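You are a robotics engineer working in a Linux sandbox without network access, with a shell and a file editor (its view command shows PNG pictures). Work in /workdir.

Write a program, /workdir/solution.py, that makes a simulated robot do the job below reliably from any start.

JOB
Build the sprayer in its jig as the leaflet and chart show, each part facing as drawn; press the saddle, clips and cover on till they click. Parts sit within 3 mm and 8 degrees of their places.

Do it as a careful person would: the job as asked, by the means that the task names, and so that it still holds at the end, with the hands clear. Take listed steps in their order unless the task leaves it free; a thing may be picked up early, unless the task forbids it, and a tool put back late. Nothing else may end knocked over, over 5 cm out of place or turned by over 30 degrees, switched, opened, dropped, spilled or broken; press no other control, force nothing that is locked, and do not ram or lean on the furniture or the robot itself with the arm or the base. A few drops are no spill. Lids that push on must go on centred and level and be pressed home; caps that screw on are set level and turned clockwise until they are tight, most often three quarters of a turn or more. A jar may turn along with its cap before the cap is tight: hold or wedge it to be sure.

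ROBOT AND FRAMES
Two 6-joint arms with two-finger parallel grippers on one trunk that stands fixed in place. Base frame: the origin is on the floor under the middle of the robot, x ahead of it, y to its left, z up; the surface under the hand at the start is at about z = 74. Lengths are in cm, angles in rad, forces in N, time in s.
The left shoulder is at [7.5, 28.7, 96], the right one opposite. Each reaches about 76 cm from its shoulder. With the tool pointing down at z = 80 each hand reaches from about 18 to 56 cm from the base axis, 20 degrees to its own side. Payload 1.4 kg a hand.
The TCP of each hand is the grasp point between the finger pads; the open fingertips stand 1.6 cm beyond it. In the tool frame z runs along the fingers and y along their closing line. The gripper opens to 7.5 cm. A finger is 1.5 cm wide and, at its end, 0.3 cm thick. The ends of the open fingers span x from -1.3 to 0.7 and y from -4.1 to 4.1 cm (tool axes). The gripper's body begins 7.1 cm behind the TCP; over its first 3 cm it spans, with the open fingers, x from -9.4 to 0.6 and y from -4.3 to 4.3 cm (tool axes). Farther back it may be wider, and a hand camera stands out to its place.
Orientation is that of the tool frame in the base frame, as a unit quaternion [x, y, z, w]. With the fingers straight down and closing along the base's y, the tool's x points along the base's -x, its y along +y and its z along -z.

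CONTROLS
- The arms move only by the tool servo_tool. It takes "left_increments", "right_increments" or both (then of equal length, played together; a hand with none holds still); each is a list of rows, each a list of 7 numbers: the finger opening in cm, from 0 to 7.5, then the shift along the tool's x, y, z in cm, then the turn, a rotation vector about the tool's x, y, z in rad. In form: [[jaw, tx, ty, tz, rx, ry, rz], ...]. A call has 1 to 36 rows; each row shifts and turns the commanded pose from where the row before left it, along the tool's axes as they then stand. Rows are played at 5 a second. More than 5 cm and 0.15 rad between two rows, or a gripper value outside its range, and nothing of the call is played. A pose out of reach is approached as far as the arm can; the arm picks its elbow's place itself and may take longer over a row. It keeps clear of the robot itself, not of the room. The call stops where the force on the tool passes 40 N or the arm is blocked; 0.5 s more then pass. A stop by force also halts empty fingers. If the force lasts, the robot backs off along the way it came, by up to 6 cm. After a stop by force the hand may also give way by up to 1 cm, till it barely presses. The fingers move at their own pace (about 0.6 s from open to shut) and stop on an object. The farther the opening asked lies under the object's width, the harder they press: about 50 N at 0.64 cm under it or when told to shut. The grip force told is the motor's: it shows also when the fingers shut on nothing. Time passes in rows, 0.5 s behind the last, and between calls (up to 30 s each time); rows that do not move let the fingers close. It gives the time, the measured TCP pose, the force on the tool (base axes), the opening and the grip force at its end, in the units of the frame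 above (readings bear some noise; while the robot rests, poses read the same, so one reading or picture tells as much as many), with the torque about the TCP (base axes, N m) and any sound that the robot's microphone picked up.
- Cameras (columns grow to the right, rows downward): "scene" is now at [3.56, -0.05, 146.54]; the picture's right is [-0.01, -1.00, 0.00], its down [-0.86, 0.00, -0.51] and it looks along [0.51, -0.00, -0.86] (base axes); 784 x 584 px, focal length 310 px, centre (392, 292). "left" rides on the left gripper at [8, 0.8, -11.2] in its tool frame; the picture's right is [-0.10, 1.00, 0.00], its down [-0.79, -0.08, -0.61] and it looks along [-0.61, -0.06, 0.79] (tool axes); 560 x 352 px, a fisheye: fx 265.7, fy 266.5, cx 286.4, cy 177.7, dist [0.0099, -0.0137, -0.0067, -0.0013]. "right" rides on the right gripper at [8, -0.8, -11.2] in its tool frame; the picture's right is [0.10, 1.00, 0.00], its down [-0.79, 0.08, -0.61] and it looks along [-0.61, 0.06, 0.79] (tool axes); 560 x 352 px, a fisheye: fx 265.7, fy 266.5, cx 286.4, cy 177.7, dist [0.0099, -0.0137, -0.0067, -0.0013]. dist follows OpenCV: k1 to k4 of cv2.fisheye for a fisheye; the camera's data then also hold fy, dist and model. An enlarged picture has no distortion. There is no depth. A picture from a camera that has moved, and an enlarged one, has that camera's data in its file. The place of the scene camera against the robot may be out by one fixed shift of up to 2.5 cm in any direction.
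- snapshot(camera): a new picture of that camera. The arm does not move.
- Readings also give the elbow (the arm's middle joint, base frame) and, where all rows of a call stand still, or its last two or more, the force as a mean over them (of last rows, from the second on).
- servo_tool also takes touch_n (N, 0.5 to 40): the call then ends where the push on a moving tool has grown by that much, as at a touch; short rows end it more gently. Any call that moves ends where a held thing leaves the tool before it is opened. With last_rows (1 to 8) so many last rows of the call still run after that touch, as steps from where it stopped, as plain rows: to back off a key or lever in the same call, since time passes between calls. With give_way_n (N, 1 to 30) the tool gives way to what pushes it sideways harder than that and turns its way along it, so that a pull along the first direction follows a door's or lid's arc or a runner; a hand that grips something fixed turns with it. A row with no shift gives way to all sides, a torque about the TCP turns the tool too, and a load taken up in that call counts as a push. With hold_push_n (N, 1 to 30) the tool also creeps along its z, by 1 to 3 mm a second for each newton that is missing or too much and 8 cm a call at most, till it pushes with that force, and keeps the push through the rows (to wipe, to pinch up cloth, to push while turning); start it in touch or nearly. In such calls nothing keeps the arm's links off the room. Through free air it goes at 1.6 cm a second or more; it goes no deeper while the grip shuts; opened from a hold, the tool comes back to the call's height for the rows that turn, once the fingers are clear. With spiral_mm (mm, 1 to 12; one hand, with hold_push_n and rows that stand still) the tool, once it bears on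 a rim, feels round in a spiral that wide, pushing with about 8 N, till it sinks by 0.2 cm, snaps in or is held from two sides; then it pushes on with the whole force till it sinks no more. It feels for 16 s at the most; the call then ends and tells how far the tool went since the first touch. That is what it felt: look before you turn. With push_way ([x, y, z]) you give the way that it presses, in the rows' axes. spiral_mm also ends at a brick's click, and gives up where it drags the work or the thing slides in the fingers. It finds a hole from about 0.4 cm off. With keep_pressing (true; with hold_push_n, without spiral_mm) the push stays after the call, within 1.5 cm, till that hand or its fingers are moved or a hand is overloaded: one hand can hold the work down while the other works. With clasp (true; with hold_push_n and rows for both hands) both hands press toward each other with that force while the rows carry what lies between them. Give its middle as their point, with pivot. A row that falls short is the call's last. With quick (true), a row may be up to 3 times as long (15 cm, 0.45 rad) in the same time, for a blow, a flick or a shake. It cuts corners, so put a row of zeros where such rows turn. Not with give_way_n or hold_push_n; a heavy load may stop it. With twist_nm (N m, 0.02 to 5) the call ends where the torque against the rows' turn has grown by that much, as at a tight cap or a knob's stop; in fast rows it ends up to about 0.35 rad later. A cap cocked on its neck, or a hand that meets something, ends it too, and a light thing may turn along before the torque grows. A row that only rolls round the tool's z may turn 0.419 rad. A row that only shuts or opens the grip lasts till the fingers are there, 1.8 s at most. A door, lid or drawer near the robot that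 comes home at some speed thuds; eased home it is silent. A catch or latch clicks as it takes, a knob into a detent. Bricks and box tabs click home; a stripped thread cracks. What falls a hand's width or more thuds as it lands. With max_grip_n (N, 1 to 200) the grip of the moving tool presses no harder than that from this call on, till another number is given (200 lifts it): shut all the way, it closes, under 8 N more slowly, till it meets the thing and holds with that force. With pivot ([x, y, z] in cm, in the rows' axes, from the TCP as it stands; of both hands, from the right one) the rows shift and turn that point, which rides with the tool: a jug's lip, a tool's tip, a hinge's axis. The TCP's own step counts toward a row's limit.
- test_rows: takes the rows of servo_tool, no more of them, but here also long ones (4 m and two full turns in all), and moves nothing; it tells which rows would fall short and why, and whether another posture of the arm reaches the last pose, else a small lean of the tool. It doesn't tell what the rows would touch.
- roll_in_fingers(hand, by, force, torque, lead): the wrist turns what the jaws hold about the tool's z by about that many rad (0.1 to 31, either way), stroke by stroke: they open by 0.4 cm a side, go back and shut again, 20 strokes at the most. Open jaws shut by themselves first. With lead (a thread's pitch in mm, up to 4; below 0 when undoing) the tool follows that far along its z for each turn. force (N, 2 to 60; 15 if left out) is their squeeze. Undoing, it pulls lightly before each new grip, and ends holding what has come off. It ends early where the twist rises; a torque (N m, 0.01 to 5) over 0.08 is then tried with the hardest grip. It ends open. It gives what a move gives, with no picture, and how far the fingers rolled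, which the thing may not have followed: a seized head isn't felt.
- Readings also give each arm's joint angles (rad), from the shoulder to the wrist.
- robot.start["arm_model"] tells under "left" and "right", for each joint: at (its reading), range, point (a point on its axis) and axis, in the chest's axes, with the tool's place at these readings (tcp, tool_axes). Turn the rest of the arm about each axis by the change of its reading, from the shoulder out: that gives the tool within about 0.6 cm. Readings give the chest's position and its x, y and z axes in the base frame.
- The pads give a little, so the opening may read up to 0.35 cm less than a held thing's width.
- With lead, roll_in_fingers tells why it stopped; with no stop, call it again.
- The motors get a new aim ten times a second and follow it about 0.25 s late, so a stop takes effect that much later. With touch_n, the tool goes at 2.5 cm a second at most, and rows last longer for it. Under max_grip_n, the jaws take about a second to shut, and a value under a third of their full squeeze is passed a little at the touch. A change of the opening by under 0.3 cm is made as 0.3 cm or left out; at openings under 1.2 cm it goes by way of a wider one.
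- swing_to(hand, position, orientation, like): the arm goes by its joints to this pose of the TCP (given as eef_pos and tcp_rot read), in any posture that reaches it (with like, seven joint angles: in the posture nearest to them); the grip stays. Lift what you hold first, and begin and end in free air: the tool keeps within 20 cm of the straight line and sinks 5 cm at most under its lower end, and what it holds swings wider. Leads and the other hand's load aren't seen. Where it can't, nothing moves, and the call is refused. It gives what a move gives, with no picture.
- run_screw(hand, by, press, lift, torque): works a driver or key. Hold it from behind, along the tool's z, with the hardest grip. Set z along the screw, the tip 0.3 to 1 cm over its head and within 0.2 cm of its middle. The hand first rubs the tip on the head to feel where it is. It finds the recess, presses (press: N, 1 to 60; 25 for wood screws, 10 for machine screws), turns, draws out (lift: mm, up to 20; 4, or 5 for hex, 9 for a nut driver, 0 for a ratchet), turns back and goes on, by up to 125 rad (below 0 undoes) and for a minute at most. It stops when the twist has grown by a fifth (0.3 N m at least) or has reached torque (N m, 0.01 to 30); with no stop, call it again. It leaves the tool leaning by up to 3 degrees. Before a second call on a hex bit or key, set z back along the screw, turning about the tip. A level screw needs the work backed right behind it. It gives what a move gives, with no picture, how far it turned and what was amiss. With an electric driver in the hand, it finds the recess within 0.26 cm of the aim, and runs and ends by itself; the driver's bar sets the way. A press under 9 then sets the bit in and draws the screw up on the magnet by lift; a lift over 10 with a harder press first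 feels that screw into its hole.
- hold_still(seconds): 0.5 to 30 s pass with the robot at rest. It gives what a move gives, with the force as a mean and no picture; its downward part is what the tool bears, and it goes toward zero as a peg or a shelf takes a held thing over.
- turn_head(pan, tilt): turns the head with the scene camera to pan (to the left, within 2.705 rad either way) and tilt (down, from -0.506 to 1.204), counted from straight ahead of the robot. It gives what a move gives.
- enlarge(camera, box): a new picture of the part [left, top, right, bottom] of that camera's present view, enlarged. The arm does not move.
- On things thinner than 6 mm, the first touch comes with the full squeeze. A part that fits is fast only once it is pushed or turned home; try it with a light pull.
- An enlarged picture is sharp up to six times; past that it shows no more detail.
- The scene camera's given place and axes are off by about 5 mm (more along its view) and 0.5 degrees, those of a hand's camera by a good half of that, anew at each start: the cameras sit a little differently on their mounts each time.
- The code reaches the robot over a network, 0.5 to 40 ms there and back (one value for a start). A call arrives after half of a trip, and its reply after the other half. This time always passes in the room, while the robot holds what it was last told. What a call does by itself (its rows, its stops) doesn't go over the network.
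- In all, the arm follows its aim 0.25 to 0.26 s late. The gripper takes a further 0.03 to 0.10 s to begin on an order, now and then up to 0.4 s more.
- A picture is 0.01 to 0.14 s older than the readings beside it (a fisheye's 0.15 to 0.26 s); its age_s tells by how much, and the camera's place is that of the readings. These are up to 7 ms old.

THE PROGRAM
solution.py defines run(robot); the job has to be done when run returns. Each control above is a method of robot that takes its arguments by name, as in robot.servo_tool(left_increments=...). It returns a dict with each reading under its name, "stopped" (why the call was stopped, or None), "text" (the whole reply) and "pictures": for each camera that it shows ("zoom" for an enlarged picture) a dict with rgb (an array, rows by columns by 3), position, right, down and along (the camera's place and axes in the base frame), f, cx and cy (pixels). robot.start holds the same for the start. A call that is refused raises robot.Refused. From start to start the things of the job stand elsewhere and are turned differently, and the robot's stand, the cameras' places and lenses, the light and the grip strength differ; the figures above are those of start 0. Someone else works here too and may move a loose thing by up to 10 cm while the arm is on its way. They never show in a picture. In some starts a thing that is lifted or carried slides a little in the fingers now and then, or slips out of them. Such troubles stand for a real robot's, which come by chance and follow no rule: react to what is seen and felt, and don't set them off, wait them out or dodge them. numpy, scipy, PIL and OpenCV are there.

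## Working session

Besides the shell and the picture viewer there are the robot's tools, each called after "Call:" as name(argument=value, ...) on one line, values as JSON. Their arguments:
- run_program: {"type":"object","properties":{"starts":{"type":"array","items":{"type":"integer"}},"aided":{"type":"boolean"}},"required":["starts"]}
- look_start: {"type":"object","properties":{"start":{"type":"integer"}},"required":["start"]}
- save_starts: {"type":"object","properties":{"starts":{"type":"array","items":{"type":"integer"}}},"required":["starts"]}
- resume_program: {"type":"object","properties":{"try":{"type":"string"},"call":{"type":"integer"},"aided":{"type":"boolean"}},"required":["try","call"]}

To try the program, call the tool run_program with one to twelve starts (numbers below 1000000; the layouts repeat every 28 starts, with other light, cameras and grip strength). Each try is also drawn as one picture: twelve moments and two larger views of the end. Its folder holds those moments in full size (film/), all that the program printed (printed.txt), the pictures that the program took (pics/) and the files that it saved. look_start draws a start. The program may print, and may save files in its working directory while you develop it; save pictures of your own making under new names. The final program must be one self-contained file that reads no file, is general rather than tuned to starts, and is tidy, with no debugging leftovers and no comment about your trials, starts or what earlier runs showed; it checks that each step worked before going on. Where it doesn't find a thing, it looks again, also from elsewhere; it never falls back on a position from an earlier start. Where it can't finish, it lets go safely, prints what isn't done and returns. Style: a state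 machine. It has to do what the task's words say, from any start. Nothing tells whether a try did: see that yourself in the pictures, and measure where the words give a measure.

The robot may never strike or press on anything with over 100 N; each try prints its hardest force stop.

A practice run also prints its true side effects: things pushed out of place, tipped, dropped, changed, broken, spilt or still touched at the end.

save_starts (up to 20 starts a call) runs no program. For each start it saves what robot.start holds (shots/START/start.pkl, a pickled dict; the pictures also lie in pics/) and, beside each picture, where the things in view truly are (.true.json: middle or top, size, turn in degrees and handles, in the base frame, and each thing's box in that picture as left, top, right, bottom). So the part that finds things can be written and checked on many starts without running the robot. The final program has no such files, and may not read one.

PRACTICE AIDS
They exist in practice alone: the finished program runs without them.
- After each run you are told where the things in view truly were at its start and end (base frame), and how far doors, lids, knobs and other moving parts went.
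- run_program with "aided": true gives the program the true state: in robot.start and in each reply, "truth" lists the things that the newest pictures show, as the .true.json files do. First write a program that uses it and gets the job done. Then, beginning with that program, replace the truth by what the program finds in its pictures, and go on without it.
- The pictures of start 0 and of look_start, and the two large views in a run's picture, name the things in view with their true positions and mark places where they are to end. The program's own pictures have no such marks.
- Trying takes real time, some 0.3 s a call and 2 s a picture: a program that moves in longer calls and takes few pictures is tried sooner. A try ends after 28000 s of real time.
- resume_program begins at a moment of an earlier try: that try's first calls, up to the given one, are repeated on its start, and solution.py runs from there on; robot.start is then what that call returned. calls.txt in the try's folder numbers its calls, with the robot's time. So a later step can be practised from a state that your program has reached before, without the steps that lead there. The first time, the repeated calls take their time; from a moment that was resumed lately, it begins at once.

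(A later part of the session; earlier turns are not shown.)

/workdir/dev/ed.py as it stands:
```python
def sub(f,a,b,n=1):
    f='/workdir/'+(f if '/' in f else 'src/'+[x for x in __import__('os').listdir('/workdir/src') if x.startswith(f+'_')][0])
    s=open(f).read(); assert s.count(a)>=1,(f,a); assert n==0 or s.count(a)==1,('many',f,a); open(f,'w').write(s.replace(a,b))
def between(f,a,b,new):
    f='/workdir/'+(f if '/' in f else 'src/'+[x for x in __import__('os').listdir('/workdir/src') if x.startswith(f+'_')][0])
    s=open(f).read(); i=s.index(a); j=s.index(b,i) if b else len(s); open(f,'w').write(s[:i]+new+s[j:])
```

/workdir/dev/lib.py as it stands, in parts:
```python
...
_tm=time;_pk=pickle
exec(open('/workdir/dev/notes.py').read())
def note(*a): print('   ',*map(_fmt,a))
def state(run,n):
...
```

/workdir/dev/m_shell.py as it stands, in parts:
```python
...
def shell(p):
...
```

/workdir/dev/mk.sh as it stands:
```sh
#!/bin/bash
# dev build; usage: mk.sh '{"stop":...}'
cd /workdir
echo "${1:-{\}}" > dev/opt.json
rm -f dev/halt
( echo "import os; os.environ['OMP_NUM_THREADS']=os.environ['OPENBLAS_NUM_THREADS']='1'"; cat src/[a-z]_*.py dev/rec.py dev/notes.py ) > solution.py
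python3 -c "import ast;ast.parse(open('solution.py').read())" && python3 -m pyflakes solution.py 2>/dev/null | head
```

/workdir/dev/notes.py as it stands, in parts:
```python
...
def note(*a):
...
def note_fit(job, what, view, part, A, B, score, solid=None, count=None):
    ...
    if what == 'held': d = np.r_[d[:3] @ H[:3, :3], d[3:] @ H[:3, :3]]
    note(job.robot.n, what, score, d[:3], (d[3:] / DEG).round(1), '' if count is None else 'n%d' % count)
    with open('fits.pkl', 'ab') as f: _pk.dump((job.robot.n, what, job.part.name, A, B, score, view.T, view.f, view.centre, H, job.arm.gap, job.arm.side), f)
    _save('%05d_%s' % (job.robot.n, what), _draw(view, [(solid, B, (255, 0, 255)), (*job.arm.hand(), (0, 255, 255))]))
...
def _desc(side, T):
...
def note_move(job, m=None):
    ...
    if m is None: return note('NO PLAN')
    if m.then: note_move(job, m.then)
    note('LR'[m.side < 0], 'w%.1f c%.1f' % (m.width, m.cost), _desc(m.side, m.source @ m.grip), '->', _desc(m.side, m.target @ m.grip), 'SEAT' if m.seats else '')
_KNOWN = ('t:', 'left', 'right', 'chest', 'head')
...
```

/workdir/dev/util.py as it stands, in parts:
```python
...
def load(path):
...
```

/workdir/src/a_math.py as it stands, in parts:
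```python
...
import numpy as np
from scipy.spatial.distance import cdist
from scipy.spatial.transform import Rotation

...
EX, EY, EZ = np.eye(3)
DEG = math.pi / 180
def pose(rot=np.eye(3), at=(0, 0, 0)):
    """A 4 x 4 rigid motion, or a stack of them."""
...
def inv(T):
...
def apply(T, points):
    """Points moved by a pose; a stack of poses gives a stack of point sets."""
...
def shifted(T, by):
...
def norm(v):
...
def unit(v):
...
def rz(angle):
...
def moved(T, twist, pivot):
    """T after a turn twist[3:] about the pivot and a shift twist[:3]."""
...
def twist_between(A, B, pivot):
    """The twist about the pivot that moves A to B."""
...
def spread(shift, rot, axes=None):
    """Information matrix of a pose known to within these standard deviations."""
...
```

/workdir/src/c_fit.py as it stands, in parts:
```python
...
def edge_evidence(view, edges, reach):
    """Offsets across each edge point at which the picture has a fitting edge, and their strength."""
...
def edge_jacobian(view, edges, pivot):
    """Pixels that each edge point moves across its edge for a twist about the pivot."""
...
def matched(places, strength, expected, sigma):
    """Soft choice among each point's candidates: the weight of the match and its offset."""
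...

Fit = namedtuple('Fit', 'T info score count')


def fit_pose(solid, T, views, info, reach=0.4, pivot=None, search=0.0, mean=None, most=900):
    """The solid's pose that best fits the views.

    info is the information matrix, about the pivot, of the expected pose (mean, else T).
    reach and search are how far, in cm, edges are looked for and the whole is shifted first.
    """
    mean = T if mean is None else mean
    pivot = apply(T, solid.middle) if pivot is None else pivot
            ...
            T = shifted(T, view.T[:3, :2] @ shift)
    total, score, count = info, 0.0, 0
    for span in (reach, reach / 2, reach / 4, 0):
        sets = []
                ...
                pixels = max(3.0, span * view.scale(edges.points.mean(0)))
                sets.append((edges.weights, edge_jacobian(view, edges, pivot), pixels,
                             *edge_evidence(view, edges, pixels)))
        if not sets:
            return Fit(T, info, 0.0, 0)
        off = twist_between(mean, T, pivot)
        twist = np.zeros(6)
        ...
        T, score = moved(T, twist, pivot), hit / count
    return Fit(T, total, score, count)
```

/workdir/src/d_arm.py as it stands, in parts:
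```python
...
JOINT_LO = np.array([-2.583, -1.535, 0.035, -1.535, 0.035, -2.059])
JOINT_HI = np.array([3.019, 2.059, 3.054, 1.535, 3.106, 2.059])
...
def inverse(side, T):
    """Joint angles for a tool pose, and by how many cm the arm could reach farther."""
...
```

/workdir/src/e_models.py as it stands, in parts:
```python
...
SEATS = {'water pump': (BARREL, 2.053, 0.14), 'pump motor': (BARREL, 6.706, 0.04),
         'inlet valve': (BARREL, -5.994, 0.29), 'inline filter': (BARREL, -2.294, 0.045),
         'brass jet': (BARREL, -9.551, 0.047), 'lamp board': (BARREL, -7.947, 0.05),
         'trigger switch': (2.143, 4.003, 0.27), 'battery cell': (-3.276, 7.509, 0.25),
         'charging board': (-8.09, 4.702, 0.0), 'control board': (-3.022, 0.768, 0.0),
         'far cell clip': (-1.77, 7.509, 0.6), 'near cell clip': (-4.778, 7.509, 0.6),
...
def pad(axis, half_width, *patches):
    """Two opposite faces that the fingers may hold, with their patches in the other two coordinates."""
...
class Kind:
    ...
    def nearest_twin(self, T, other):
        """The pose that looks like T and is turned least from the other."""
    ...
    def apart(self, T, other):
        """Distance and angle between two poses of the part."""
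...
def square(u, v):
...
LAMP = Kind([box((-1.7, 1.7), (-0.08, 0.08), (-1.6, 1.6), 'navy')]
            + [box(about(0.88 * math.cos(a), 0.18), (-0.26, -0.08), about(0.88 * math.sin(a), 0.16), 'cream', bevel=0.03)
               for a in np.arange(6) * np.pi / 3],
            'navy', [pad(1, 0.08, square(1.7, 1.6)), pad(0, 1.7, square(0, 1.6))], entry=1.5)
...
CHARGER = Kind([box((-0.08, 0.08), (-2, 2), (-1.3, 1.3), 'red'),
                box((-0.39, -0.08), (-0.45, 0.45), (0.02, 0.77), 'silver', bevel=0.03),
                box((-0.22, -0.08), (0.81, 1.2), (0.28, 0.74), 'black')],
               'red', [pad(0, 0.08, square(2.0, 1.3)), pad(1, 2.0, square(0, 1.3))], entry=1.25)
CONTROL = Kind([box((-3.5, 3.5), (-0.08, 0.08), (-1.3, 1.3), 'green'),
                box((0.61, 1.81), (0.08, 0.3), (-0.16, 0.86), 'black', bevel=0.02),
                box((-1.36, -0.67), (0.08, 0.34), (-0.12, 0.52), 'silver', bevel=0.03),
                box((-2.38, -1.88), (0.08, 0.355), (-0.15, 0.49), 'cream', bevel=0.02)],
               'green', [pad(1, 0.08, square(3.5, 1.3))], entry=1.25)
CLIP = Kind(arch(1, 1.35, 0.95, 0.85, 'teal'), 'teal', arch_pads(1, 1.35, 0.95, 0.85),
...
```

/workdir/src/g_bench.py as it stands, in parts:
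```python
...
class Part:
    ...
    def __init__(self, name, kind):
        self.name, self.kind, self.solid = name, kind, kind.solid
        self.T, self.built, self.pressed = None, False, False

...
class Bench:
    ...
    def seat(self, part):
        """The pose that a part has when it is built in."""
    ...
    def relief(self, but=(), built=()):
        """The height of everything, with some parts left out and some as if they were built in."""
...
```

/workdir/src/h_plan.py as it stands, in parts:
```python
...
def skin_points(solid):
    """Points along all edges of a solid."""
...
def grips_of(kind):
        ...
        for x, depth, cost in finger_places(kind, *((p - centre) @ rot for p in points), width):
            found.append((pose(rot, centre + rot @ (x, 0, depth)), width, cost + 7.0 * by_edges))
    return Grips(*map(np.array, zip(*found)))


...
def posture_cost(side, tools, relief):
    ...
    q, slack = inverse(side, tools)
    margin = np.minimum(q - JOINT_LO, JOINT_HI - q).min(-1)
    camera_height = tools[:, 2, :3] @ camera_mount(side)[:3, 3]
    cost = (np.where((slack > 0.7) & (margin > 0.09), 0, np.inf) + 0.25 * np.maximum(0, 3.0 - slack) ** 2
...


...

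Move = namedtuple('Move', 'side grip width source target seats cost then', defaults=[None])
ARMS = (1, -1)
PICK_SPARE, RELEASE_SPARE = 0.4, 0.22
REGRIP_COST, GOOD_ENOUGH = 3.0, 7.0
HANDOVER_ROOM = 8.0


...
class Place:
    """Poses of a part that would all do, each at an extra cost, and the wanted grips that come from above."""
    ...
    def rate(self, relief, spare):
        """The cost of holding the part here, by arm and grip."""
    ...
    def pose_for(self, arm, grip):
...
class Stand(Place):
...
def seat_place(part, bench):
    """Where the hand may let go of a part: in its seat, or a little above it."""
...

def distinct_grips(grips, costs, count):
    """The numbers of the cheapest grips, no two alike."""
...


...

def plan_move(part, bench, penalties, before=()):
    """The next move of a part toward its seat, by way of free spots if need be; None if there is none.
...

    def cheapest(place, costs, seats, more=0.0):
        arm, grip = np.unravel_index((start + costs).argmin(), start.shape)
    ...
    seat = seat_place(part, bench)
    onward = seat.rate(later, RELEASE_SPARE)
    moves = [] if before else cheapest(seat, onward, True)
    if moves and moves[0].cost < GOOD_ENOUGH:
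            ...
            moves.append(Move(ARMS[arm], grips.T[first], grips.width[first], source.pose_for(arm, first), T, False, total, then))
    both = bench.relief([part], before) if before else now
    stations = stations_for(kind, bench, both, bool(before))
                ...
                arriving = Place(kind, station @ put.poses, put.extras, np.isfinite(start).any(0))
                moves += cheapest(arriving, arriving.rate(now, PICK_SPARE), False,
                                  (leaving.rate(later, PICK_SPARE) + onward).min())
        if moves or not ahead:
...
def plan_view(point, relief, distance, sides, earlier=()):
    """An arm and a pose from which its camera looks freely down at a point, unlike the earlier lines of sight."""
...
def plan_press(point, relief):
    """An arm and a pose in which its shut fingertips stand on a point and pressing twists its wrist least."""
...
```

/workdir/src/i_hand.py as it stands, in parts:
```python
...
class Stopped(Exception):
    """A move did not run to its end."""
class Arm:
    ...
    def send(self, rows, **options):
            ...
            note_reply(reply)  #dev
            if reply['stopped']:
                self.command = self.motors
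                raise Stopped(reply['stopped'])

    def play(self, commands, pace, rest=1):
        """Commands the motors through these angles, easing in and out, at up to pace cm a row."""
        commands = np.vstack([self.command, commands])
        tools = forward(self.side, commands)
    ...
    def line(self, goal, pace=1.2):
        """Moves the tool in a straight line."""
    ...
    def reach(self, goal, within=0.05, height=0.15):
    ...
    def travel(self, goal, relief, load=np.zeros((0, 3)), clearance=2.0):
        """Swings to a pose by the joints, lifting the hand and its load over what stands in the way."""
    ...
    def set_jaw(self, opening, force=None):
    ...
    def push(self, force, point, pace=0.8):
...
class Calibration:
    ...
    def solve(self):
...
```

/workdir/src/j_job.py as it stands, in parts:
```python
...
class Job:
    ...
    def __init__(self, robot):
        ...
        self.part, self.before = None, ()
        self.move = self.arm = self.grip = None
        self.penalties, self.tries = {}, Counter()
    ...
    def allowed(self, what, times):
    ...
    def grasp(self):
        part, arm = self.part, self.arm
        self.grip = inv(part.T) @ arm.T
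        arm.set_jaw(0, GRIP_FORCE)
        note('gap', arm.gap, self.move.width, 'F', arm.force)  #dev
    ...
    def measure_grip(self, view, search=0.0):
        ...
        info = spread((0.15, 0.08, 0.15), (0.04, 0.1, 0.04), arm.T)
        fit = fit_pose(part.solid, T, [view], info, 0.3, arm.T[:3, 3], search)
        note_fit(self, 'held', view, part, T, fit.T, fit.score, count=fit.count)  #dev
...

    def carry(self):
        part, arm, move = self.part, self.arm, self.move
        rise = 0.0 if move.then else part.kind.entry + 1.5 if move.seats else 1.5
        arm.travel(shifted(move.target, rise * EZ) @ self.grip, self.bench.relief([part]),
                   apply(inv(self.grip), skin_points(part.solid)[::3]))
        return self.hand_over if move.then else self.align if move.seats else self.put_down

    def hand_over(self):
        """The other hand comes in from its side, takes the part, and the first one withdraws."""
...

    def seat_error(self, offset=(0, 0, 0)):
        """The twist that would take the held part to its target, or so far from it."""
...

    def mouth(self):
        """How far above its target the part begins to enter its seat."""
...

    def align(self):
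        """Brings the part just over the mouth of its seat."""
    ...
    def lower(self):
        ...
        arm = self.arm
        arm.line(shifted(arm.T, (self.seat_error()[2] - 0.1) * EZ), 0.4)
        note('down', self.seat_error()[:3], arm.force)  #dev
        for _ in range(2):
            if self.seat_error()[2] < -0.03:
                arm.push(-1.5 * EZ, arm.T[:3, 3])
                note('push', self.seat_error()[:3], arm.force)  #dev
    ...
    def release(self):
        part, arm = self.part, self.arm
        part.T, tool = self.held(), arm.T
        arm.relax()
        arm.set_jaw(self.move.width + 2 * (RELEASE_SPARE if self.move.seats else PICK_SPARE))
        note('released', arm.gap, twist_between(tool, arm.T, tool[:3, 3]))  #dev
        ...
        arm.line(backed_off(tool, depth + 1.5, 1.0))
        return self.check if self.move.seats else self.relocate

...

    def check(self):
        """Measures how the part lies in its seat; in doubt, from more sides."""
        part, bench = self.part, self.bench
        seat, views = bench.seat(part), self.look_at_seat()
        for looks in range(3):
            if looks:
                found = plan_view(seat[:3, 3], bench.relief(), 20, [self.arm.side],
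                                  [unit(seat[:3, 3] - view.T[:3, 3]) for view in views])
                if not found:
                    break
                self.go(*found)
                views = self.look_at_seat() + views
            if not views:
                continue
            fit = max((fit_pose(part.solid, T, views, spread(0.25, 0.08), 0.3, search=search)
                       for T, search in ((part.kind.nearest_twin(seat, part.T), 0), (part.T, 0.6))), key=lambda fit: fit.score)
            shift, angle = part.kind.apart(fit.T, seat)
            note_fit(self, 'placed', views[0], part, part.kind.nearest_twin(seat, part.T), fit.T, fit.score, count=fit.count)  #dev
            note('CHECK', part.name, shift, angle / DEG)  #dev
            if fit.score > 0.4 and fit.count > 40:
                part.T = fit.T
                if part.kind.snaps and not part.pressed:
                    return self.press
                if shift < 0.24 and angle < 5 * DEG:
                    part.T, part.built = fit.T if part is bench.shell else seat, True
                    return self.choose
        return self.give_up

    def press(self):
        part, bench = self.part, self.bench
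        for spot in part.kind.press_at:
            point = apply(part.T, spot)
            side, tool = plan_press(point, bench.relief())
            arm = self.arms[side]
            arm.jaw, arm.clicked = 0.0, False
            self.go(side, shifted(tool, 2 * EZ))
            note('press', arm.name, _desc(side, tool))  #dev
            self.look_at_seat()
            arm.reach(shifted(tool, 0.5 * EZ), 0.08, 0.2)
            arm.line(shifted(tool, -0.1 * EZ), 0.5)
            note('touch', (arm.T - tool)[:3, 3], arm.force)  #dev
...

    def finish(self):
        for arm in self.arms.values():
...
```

```bash
cd /workdir/dev; python3 - <<'E'
from ed import *
sub('h',"cost + 7.0 * by_edges","cost + 2.5 * by_edges")
sub('h',"    onward = seat.rate(later, RELEASE_SPARE)\n","    onward = seat.rate(later, RELEASE_SPARE) + 4.0 * (kind.thin & (grips.width > 1))\n")
sub('h',"margin = np.minimum(q - JOINT_LO, JOINT_HI - q).min(-1)\n    camera","margin = np.minimum(q - JOINT_LO, JOINT_HI - (0, 0, 0, 0.12, 0, 0) - q).min(-1)\n    camera")
sub('i',"commands = np.vstack([self.command, commands])","commands = np.vstack([self.command, np.clip(commands, JOINT_LO + 0.03, JOINT_HI - 0.03)])")
sub('i',"""            if reply['stopped']:
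                self.command = self.motors
                raise Stopped(reply['stopped'])""","""            if reply['stopped'] or 'out of reach' in reply['text']:
                self.command = self.motors
                raise Stopped(reply['stopped'])""")
E
cat > t_ho.py <<'E'
from lib import *
j=state('015',246);b=j.bench;p=b.parts[6]
for dx in (0,6,11):
    b.jig=shifted(b.jig,EX*(0 if dx==0 else 5.5));b.shell.T=shifted(b.shell.T,EX*(0 if dx==0 else 5.5))
    b.walls=np.roll(b.walls,55,0) if dx else b.walls
    if dx: b.walls[:300]=74
    for q in b.parts[1:6]: q.T=b.seat(q)
    t=time.time();j.move=m=plan_move(p,b,0);print(time.time()-t);note_move(j)
    if m and m.then: print(m.grip[:3,2:].T,m.then.grip[:3,2:].T,inverse(m.side,m.target@m.grip),inverse(-m.side,m.target@m.then.grip),sep='\n')
E
python3 t_ho.py
```

```text
1.0400893688201904
    R w3.4 c13.4 [36.08 28.78 77.99] t53 az89 r0 sl2.4 -> [56.11 -12.97 79.67] t52 az89 r0 sl4.6 SEAT
0.3048374652862549
    NO PLAN
0.2584989070892334
    NO PLAN
```

```bash
cd /workdir/dev; python3 - <<'E'
from lib import *
D=pickle.load(open('/tmp/truth20.pkl','rb'))
for n in range(20):
    J,tr=D[n];x=[x for x in tr if 'lamp' in x['name']]
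    print(n,J[:2,3].round(1),x and (x[0]['centre'],x[0]['yaw']),end=' | ')
E
ls ../runs/016_start0/film ../runs/015_start0/film
```

```text
0 [53.5 -4.1] ([35.7, 30.0, 76.4], -90.0) | 1 [51.   2.6] ([35.7, 35.0, 76.4], -90.0) | 2 [56.8  1.3] ([40.1, 34.1, 76.4], -87.0) | 3 [45.5 -4. ] ([28.9, 30.3, 76.4], -86.0) | 4 [58.1  7.7] ([40.7, 40.0, 76.4], -90.0) | 5 [52.7  2.6] ([35.7, 35.0, 76.4], -90.0) | 6 [46.9 -4.1] ([31.8, 30.9, 76.4], -91.0) | 7 [51.8  7.8] ([35.9, 40.2, 76.4], -89.0) | 8 [51.5  8.4] ([36.1, 41.4, 76.4], -91.0) | 9 [55.1  6.8] ([41.3, 44.4, 76.4], -91.0) | 10 [51.2  2.1] ([34.9, 33.5, 76.4], -88.0) | 11 [61.3  2.8] ([45.7, 35.0, 76.4], -90.0) | 12 [56.9  8.6] ([41.5, 41.9, 76.4], -92.0) | 13 [51.1  0.8] ([37.0, 31.7, 76.4], -89.0) | 14 [52.   6.5] ([35.7, 45.0, 76.4], -90.0) | 15 [60.7 -2.3] ([46.3, 31.5, 76.4], -88.0) | 16 [63.2 -2.8] ([45.7, 30.0, 76.4], -90.0) | 17 [45.8 -3.6] ([30.1, 33.6, 76.4], -99.0) | 18 [56.4  5.2] ([40.7, 40.0, 76.4], -90.0) | 19 [49.9  6.5] ([34.5, 40.3, 76.4], -91.0) | ../runs/015_start0/film:
00_0s.png
01_33s.png
02_60s.png
03_87s.png
04_127s.png
05_160s.png
06_188s.png
07_240s.png
08_303s.png
09_377s.png
10_436s.png
11_486s.png

../runs/016_start0/film:
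00_327s.png
01_345s.png
02_345s.png
03_364s.png
04_364s.png
05_377s.png
06_377s.png
07_397s.png
08_397s.png
09_420s.png
10_420s.png
11_425s.png
```

View /workdir/runs/015_start0/film.png

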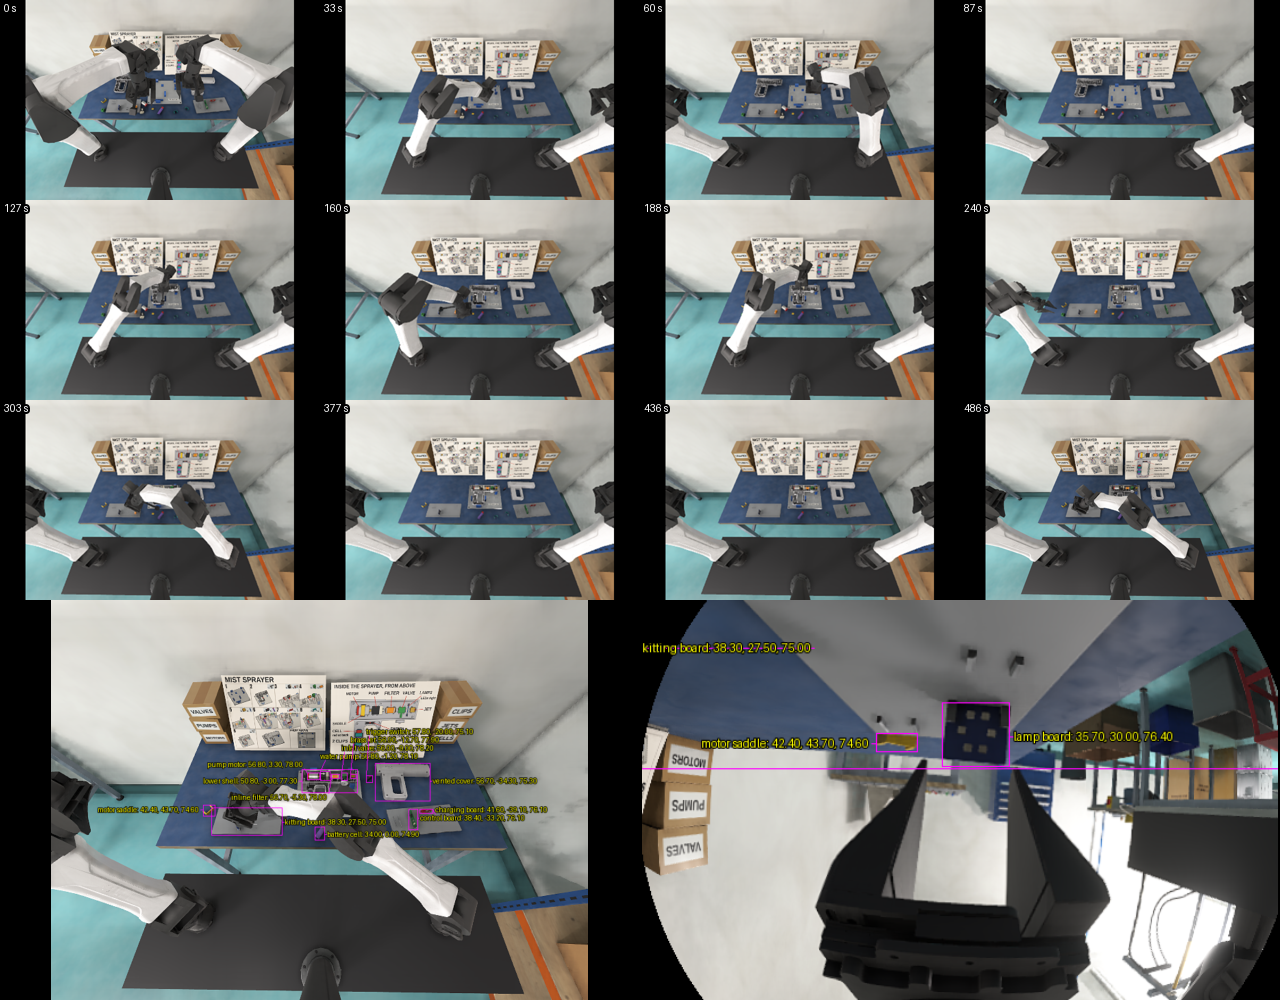

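```bash
cd /workdir/dev; mkdir -p attic; cp ../src/h_plan.py attic/h_handover.py; cp ../src/j_job.py attic/j_handover.py; python3 - <<'E'
from ed import *
between('h','def distinct_grips','def plan_move','''def slots_for(part, bench):
    """Poses in which a board can stand for a while in an empty slot of the shell, facing either way."""
    if not (part.kind.thin and bench.shell.built):
        return []
    slot = bench.shell.T @ pose(at=SEATS['control board' if part.kind is CONTROL else 'charging board'])
    slot = slot @ pose(rz(np.pi / 2 * (part.kind is LAMP)), (part.solid.hi[2] - CHARGER.solid.hi[2]) * EZ)
    return [T for T in (slot, slot @ pose(rz(np.pi))) if part.kind.apart(T, bench.seat(part))[1] > 1]


''')
sub('h',"HANDOVER_ROOM = 8.0\n","")
sub('a',"from scipy.spatial.distance import cdist\n","")
sub('h',"Move = namedtuple('Move', 'side grip width source target seats cost then', defaults=[None])","Move = namedtuple('Move', 'side grip width source target stop cost')")
between('h',"    def cheapest(place","    both = bench",'''    def cheapest(place, costs, stop):
        arm, grip = np.unravel_index((start + costs).argmin(), start.shape)
        total = start[arm, grip] + costs[arm, grip]
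        if np.isfinite(total):
            return [Move(ARMS[arm], grips.T[grip], grips.width[grip], source.pose_for(arm, grip),
                         place.pose_for(arm, grip), stop, total)]
        return []

    seat = seat_place(part, bench)
    onward = direct = seat.rate(later, RELEASE_SPARE) + 3.0 * (kind.thin & (grips.width > 1))
    moves = [] if before else cheapest(seat, onward, 'seat')
    if moves and moves[0].cost < GOOD_ENOUGH:
        return moves[0]
    for T in slots_for(part, bench):
        slot = Place(kind, T[None])
        rest = (Place(kind, T[None]).rate(now, PICK_SPARE) + grips.cost + direct).min()
        costs = slot.rate(now, RELEASE_SPARE) + rest + REGRIP_COST
        moves += cheapest(slot, costs, 'slot')
        onward = np.minimum(onward, costs)
''')
sub('h',"""                moves += cheapest(arriving, arriving.rate(now, PICK_SPARE), False,
                                  (leaving.rate(later, PICK_SPARE) + onward).min())""","""                rest = (leaving.rate(later, PICK_SPARE) + onward).min()
                moves += cheapest(arriving, arriving.rate(now, PICK_SPARE) + rest, 'table')""")
sub('e',"'green', [pad(1, 0.08, square(3.5, 1.3))], entry=1.25)","'green', [pad(1, 0.08, square(3.5, 1.3)), pad(0, 3.5, square(0, 1.3))], entry=1.25)")
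sub('dev/notes.py',"    if m.then: note_move(job, m.then)\n","")
sub('dev/notes.py',"'SEAT' if m.seats else ''","m.stop")
# depth nuisance
sub('c',"""                sets.append((edges.weights, edge_jacobian(view, edges, pivot), pixels,
                             *edge_evidence(view, edges, pixels)))""","""                J, sight_line = edge_jacobian(view, edges, pivot), edges.points.mean(0) - view.T[:3, 3]
                swell = J[:, :3] @ sight_line * SIZE_DOUBT / solid.radius
                sets.append((edges.weights, np.c_[J, swell], pixels, *edge_evidence(view, edges, pixels)))""")
between('c',"        off = twist_between(mean","    return Fit(T, total",'''        prior = block_diag(info, 1)
        off, change = np.r_[twist_between(mean, T, pivot), 0], np.r_[np.zeros(6), size]
        for share in (0.6, 0.5, 0.42, 0.35, 0.3, 0.27, 0.27):
            total, pull, hit, count = prior.copy(), -prior @ off, 0.0, 0.0
            for weights, J, pixels, places, strength in sets:
                sigma = max(0.8, share * pixels)
                sure, offset, _ = matched(places, strength, J @ change, sigma)
                w = weights * sure / (4 * sigma ** 2) * min(1, 200 / len(J))
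                total += J.T @ (w[:, None] * J)
                pull += J.T @ (w * offset)
                hit += weights @ np.minimum(1, 1.6 * matched(places, strength, J @ change, 1.3)[2])
                count += weights.sum()
            change = np.linalg.solve(total, pull)
        T, size, score = moved(T, change[:6], pivot), change[6], hit / count
''')
sub('c',"    return Fit(T, total, score, count)","    note_size(size * SIZE_DOUBT / solid.radius)  #dev\n    return Fit(T, np.linalg.inv(np.linalg.inv(total)[:6, :6]), score, count)")
sub('c',"total, score, count = info, 0.0, 0\n","size = 0.0\n")
sub('c',"Fit = namedtuple('Fit', 'T info score count')\n","Fit = namedtuple('Fit', 'T info score count')\nSIZE_DOUBT = 0.018\n")
sub('c',"""    reach and search are how far, in cm, edges are looked for and the whole is shifted first.
""","""    reach and search are how far, in cm, edges are looked for and the whole is shifted first.
    The solid may look a little larger or smaller than it is, so its size tells its distance only roughly.
""")
sub('a',"from scipy.spatial.transform","from scipy.linalg import block_diag\nfrom scipy.spatial.transform")
open('notes.py','a').write('''_SIZE = [0]
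def note_size(x): _SIZE[0] = x
''')
sub('dev/notes.py',"'' if count is None else 'n%d' % count)","'' if count is None else 'n%d' % count, 's%.1f%%' % (100 * _SIZE[0]))")
sub('dev/notes.py',"job.arm.gap, job.arm.side), f)","job.arm.gap, job.arm.side, _SIZE[0], job.arm.joints, job.arm.bias), f)")

between('j',"    def hand_over(self","    def seat_error","")
between('j',"    def carry(self","    def seat_error",'''    def carry(self):
        part, arm, move = self.part, self.arm, self.move
        arm.travel(shifted(move.target, (self.mouth() + 1.5) * EZ) @ self.grip, self.bench.relief([part]),
                   apply(inv(self.grip), skin_points(part.solid)[::3]))
        return self.put_down if move.stop == 'table' else self.align

''')
between('j',"    def mouth(self","    def align",'''    def bottom(self):
        """How far below its target the part will come to rest."""
        return (self.move.target - self.bench.seat(self.part))[2, 3] if self.move.stop == 'seat' else 0.0

    def mouth(self):
        """How far above its target the part begins to enter its seat or slot."""
        entry = {'seat': self.part.kind.entry, 'slot': CHARGER.entry, 'table': 0.0}[self.move.stop]
        return max(0.0, entry - self.bottom())

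''')
sub('j',"""        arm.line(shifted(arm.T, (self.seat_error()[2] - 0.1) * EZ), 0.4)
""","""        bottom = -self.bottom() * EZ
        arm.line(shifted(arm.T, (self.seat_error(bottom)[2] - 0.1) * EZ), 0.4)
""")
sub('j',"            if self.seat_error()[2] < -0.03:\n","            if self.seat_error(bottom)[2] < -0.03 and arm.force[2] < 4:\n")
sub('j',"RELEASE_SPARE if self.move.seats else PICK_SPARE","PICK_SPARE if self.move.stop == 'table' else RELEASE_SPARE")
sub('j',"self.check if self.move.seats else","self.check if self.move.stop == 'seat' else")
sub('j',"        self.grip = inv(part.T) @ arm.T\n        arm.set_jaw(0","        self.grip = self.first_grip = inv(part.T) @ arm.T\n        arm.set_jaw(0")
sub('j',"fit = fit_pose(part.solid, T, [view], info, 0.3, arm.T[:3, 3], search)","fit = fit_pose(part.solid, T, [view], info, 0.3, arm.T[:3, 3], search, arm.T @ inv(self.first_grip))")
sub('j',"self.move = self.arm = self.grip = None","self.move = self.arm = self.grip = self.first_grip = None")
E
python3 t_ho.py 2>&1 | tail; sed -i 's/ if m and m.then:.*//' t_ho.py; python3 t_ho.py
```

```text
1.109621524810791
    L w3.4 c10.0 [36.10 29.60 78.34] t7 az-92 r0 sl22.7 -> [42.47 0.95 80.25] t7 az-2 r0 sl5.2 slot
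Traceback (most recent call last):
  File "/workdir/dev/t_ho.py", line 9, in <module>
    if m and m.then: print(m.grip[:3,2:].T,m.then.grip[:3,2:].T,inverse(m.side,m.target@m.grip),inverse(-m.side,m.target@m.then.grip),sep='\n')
             ^^^^^^
AttributeError: 'Move' object has no attribute 'then'
1.0786166191101074
    L w3.4 c10.0 [36.10 29.60 78.34] t7 az-92 r0 sl22.7 -> [42.47 0.95 80.25] t7 az-2 r0 sl5.2 slot
0.40259432792663574
    L w0.2 c9.6 [37.19 29.67 79.04] t23 az179 r0 sl9.0 -> [47.90 2.05 80.94] t23 az-91 r0 sl8.7 slot
0.37051916122436523
    L w0.2 c10.3 [34.87 29.73 78.92] t23 az179 r0 sl11.3 -> [53.34 -0.28 80.83] t23 az-91 r0 sl2.8 slot
```

```bash
cd /workdir/dev; python3 - <<'E'
from ed import *
between('j',"    def check(self","    def finish",'''    def check(self):
        """Measures how the part lies in its seat; in doubt, from more sides."""
        part, bench = self.part, self.bench
        seat, views = part.kind.nearest_twin(bench.seat(part), part.T), self.look_at_seat()
        for looks in range(3):
            found = looks and plan_view(seat[:3, 3], bench.relief(), 20, [self.arm.side],
                                        [unit(seat[:3, 3] - view.T[:3, 3]) for view in views])
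            if found:
                self.go(*found)
                views = self.look_at_seat() + views
            if not views:
                continue
            fit = max((fit_pose(part.solid, T, views, spread(0.25, 0.08), 0.3, search=search, mean=seat)
                       for T, search in ((seat, 0), (part.T, 0.6))), key=lambda fit: fit.score)
            shift, angle = part.kind.apart(fit.T, seat)
            note_fit(self, 'placed', views[0], part, seat, fit.T, fit.score, count=fit.count)  #dev
            note('CHECK', part.name, shift, angle / DEG)  #dev
            seen = fit.score > 0.4 and fit.count > 40
            if seen and shift < 0.2 + 0.03 * looks and angle < 5 * DEG and (part.clicked or not part.kind.snaps):
                part.T, part.built = fit.T if part is bench.shell else bench.seat(part), True
                return self.choose
            if seen and (looks or part.kind.snaps and not part.clicked):
                part.T = fit.T
                near = norm((fit.T - seat)[:2, 3]) < 0.4 and angle < 20 * DEG
                return self.press if near and self.allowed(('press', self.tries[part.name, 'plan']), 2) else self.plan
        part.T = self.sighted(part.T)
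        return self.choose

    def press(self):
        """Presses the part down with shut fingertips: one that snaps till it clicks, any other lightly."""
        part, bench = self.part, self.bench
        for spot in part.kind.press_at:
            point = apply(part.T, part.kind.nearest_twin(pose(), inv(bench.seat(part)) @ part.T)[:3, :3].T @ spot)
            side, tool = plan_press(point, bench.relief())
            arm = self.arms[side]
            arm.jaw, arm.clicked = 0.0, False
            self.go(side, shifted(tool, 2 * EZ))
            note('press', arm.name, _desc(side, tool))  #dev
            self.look_at_seat()
            arm.reach(shifted(tool, 0.5 * EZ), 0.08, 0.2)
            arm.line(shifted(tool, -0.1 * EZ), 0.5)
            note('touch', (arm.T - tool)[:3, 3], arm.force)  #dev
            touching = arm.command
            for _ in range(7 if part.kind.snaps else 1):
                if not arm.clicked:
                    arm.push(-4.0 * EZ, point)
                    note('push', (arm.T - tool)[:3, 3], arm.force, arm.clicked)  #dev
            arm.play([touching], 1.0)
            arm.line(shifted(tool, 2 * EZ))
            part.clicked |= arm.clicked
            if arm.clicked:
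                break
        arm.set_jaw(4.0)
        return self.check

''')
sub('g',"self.T, self.built, self.pressed","self.T, self.built, self.clicked")
sub('j',"        part.T, tool = self.held(), arm.T\n","        part.T, part.clicked, tool = self.held(), arm.clicked, arm.T\n")
sub('j',"self.grip = self.first_grip = inv(part.T) @ arm.T\n","self.grip = self.first_grip = inv(part.T) @ arm.T\n        arm.clicked = False\n")
sub('j',"part.kind.nearest_twin(pose(), inv(bench.seat(part)) @ part.T)[:3, :3].T @ spot)","spot)")
sub('j',"            point = apply(part.T, spot)","            point = apply(part.kind.nearest_twin(part.T, bench.seat(part)), spot)")
E
cd ..; dev/mk.sh '{"resume":["016_start0",234],"state":"check","patch":"for p in job.bench.parts: p.clicked=False\njob.part=job.bench.parts[5];job.part.built=False;job.arm.clicked=False"}'
```

```text
(no output)
```

Call:
resume_program(try="015_start0", call=234, aided=true)

```text
start 0: the program crashed; ended at 371 s after 0 calls; force stops 0; side effects: none; picture: runs/017_start0/film.png
truly, at the start (base frame, cm): lower shell middle [58.9, 27.9, 75.8], turned -93.0 degrees; pump motor middle [39.7, 12.3, 75.3], turned 53.0 degrees; water pump middle [33.3, 13.5, 75.7], turned -171.0 degrees; inline filter middle [36.4, 18.2, 75.7], turned -15.0 degrees; inlet valve middle [34.3, 42.0, 75.6], turned -11.0 degrees; lamp board middle [35.7, 30.0, 76.4], turned -90.0 degrees; brass jet middle [35.4, 5.6, 74.8], turned -95.0 degrees; battery cell middle [34.0, 0.0, 74.9], turned -122.0 degrees; control board middle [38.4, -33.2, 76.1], turned -84.0 degrees; charging board middle [41.6, -39.1, 76.1], turned -84.0 degrees; trigger switch middle [57.8, -20.0, 75.1], turned -51.0 degrees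; motor saddle middle [42.4, 43.7, 74.6], turned -127.0 degrees; cell clip middle [35.8, -19.1, 74.6], turned 64.0 degrees; cell clip middle [33.2, -10.8, 74.6], turned 110.0 degrees; vented cover middle [56.7, -34.3, 75.3], turned -92.0 degrees; kitting board middle [38.3, 27.5, 75.0], turned -90.0 degrees
truly, at the end (base frame, cm): lower shell middle [50.8, -3.0, 77.3], turned -90.0 degrees; pump motor middle [56.8, 3.3, 78.0], turned -92.0 degrees; water pump middle [56.8, -1.2, 78.1], turned -90.0 degrees; inline filter middle [56.8, -5.4, 78.0], turned -90.0 degrees; inlet valve middle [56.0, -9.1, 78.2], turned -90.0 degrees; lamp board middle [35.7, 30.0, 76.4], turned -90.0 degrees; brass jet middle [56.7, -12.7, 78.0], turned -75.0 degrees; battery cell middle [34.0, 0.0, 74.9], turned -122.0 degrees; control board middle [38.4, -33.2, 76.1], turned -84.0 degrees; charging board middle [41.6, -39.1, 76.1], turned -84.0 degrees; trigger switch middle [57.8, -20.0, 75.1], turned -51.0 degrees; motor saddle middle [42.4, 43.7, 74.6], turned -127.0 degrees; cell clip middle [35.8, -19.1, 74.6], turned 64.0 degrees; cell clip middle [33.2, -10.8, 74.6], turned 110.0 degrees; vented cover middle [56.7, -34.3, 75.3], turned -92.0 degrees; placement chart middle [79.4, -24.6, 87.3], turned -89.0 degrees
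Traceback (most recent call last):
  File "solution.py", line 2305, in run
    if resumed(robot): return  #dev
       ~~~~~~~^^^^^^^
  File "solution.py", line 2374, in resumed
    job, state, _ = load_state('/workdir/runs/%s/states/%05d.pkl' % (run, n), robot)
                    ~~~~~~~~~~^^^^^^^^^^^^^^^^^^^^^^^^^^^^^^^^^^^^^^^^^^^^^^^^^^^^^^
  File "solution.py", line 2367, in load_state
    return u.load()
           ~~~~~~^^
TypeError: Move.__new__() takes 8 positional arguments but 9 were given
```

```bash
cd /workdir; ls; ls dev src runs; wc -l src/*; cat dev/mk.sh; cat dev/notes.py
```

```text
dev
pics
runs
shots
solution.py
src
start0
dev:
attic
e1.py
e2.py
e3.py
e4.py
e5.py
e6.py
ed.py
kin.py
kin0.py
lib.py
m_cover.py
m_fing.py
m_jig.py
m_parts.py
m_shell.py
mk.sh
mkx.sh
notes.py
opt.json
ov.py
rec.py
t.py
t2.py
t_cal.py
t_find.py
t_fing.py
t_ho.py
t_hue.py
t_kit.py
t_m.py
t_plan.py
t_seq.py
t_x.py
t_x2.py
util.py
x2.py
x_a.py
xlib.py

runs:
002_start1
003_start0
004_start0
005_start0
005_start1
005_start11
005_start15
006_start17
007_start17
008_start0
009_start28
009_start29
009_start30
009_start31
009_start32
009_start33
010_start28
011_start29
011_start31
012_start0
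013_start0
014_start0
015_start0
016_start0
017_start0

src:
a_math.py
b_solid.py
c_fit.py
d_arm.py
e_models.py
f_finder.py
g_bench.py
h_plan.py
i_hand.py
j_job.py
   124 src/a_math.py
   123 src/b_solid.py
   292 src/c_fit.py
    57 src/d_arm.py
   358 src/e_models.py
   252 src/f_finder.py
   123 src/g_bench.py
   355 src/h_plan.py
   244 src/i_hand.py
   378 src/j_job.py
  2306 total
#!/bin/bash
# dev build; usage: mk.sh '{"stop":...}'
cd /workdir
echo "${1:-{\}}" > dev/opt.json
rm -f dev/halt
( echo "import os; os.environ['OMP_NUM_THREADS']=os.environ['OPENBLAS_NUM_THREADS']='1'"; cat src/[a-z]_*.py dev/rec.py dev/notes.py ) > solution.py
python3 -c "import ast;ast.parse(open('solution.py').read())" && python3 -m pyflakes solution.py 2>/dev/null | head


# ---- development notes (not part of the final program)
import os as _os, io as _io, json as _js, glob as _gl
cv2.setNumThreads(1)
_OPT = _js.load(open('/workdir/dev/opt.json'))
_T0 = _tm.time()
def _fmt(a):
    if isinstance(a, np.ndarray): return '[' + ' '.join(('%.2f' if abs(a).max() > .09 else '%.3f') % x for x in a.ravel()) + ']'
    return '%.2f' % a if isinstance(a, float) else str(a)
def note(*a):
    with open('log.txt', 'a') as f: print('   ', *map(_fmt, a), file=f)
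def _named():
    return {id(v): k for k, v in globals().items() if isinstance(v, (Kind, Solid, type))}
class _P(_pk.Pickler):
    def persistent_id(s, o):
        return 'robot' if isinstance(o, Recorder) else s.names.get(id(o))
class _U(_pk.Unpickler):
    def persistent_load(s, k): return s.robot if k == 'robot' else globals()[k]
def checkpoint(job, state):
    import zlib
    r = job.robot
    with open('log.txt', 'a') as f:
        print('%d t=%.0f real=%.0f %s %s' % (r.n, r.t, _tm.time() - _T0, state.__name__, job.part.name if job.part else ''), file=f)
    _os.makedirs('states', exist_ok=True)
    b = _io.BytesIO(); p = _P(b); p.names = _named()
    p.names.update({id(k.solid): n + '.solid' for n, k in globals().items() if isinstance(k, Kind)})
    p.dump((job, state.__name__, {h: {k: v for k, v in q.items()} for h, q in r.start['pictures'].items() if h != 'scene'} if 0 else None))
    name = 'states/%05d.pkl' % r.n
    if not _os.path.exists(name): open(name, 'wb').write(zlib.compress(b.getvalue(), 1))
    stop = _OPT.get('stop')
    if stop and state.__name__ == 'choose' and any(p.built and p.name == stop for p in job.bench.parts): raise SystemExit
    if _os.path.exists('/workdir/dev/halt'): raise SystemExit
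def load_state(path, robot):
    import zlib
    u = _U(_io.BytesIO(zlib.decompress(open(path, 'rb').read()))); u.robot = robot
    u.persistent_load = lambda k: robot if k == 'robot' else eval(k, globals())
    return u.load()
def resumed(robot):
    try:
        if robot.start['t'] == 0:
            job = Job(robot); job.run(job.set_up)
        else:
            run, n = _OPT['resume']; robot.n = n
            job, state, _ = load_state('/workdir/runs/%s/states/%05d.pkl' % (run, n), robot)
            exec(_OPT.get('patch', ''), globals(), dict(job=job))
            job.run(getattr(job, _OPT.get('state') or state))
    except SystemExit:
        print('halted')
    print('calls', robot.n, 'sim', robot.t, 'real', round(_tm.time() - _T0))
    return True
def _draw(view, things):
    im = np.clip((view.raw * np.float32(view.gain) / 255) ** .8 * 255, 0, 255).astype(np.uint8)
    for s, T, col in things:
        for p in visible_edges(s, T, view, step=3, most=4000).pixels:
            u, v = np.round(p).astype(int)
            if 0 <= u < im.shape[1] and 0 <= v < im.shape[0]: im[v, u] = col
    return im
def _save(name, im):
    _os.makedirs('ov', exist_ok=True); cv2.imwrite('ov/%s.jpg' % name, im[..., ::-1], [1, 92])
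def note_fit(job, what, view, part, A, B, score, solid=None, count=None):
    solid = solid or part.solid
    if B is None: note(what, 'NONE'); _save('%05d_%s' % (job.robot.n, what), _draw(view, [])); return
    if part is not None and not part.kind.large: B = part.kind.nearest_twin(B, A)
    H = job.arm.T; d = twist_between(A, B, H[:3, 3] if solid.radius > 8 else A[:3, 3])
    if what == 'held': d = np.r_[d[:3] @ H[:3, :3], d[3:] @ H[:3, :3]]
    note(job.robot.n, what, score, d[:3], (d[3:] / DEG).round(1), '' if count is None else 'n%d' % count, 's%.1f%%' % (100 * _SIZE[0]))
    with open('fits.pkl', 'ab') as f: _pk.dump((job.robot.n, what, job.part.name, A, B, score, view.T, view.f, view.centre, H, job.arm.gap, job.arm.side, _SIZE[0], job.arm.joints, job.arm.bias), f)
    _save('%05d_%s' % (job.robot.n, what), _draw(view, [(solid, B, (255, 0, 255)), (*job.arm.hand(), (0, 255, 255))]))
def note_bench(job, view):
    b = job.bench
    note('survey: jig', b.jig[:2, 3], 'boards', list(b.boards), 'missing', [p.name for p in b.parts if p.T is None])
    view.others = []
    _save('%05d_survey' % job.robot.n, cv2.resize(_draw(view, [(s, T, (255, 0, 255)) for s, T in b.things()]), None, fx=.6, fy=.6, interpolation=cv2.INTER_AREA))
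def _desc(side, T):
    q, s = inverse(side, T)
    return '%s t%.0f az%.0f r%.0f sl%.1f' % (_fmt(T[:3, 3]), angle_between(T[:3, 2], -EZ) / DEG, math.atan2(T[1, 2], T[0, 2]) / DEG, abs(math.asin(T[2, 1])) / DEG, s)
def note_move(job, m=None):
    m = m or job.move
    if m is None: return note('NO PLAN')
    note('LR'[m.side < 0], 'w%.1f c%.1f' % (m.width, m.cost), _desc(m.side, m.source @ m.grip), '->', _desc(m.side, m.target @ m.grip), m.stop)
_KNOWN = ('t:', 'left', 'right', 'chest', 'head')
def note_reply(reply):
    extra = [l for l in reply['text'].split('\n') if not l.startswith(_KNOWN)]
    if extra or reply['stopped']: note('REPLY', reply['t'], reply['stopped'], [k for k in reply if not k.startswith(_KNOWN + ('truth', 'stopped', 'text')) and k != 't'], extra)
_SIZE = [0]
def note_size(x): _SIZE[0] = x
```

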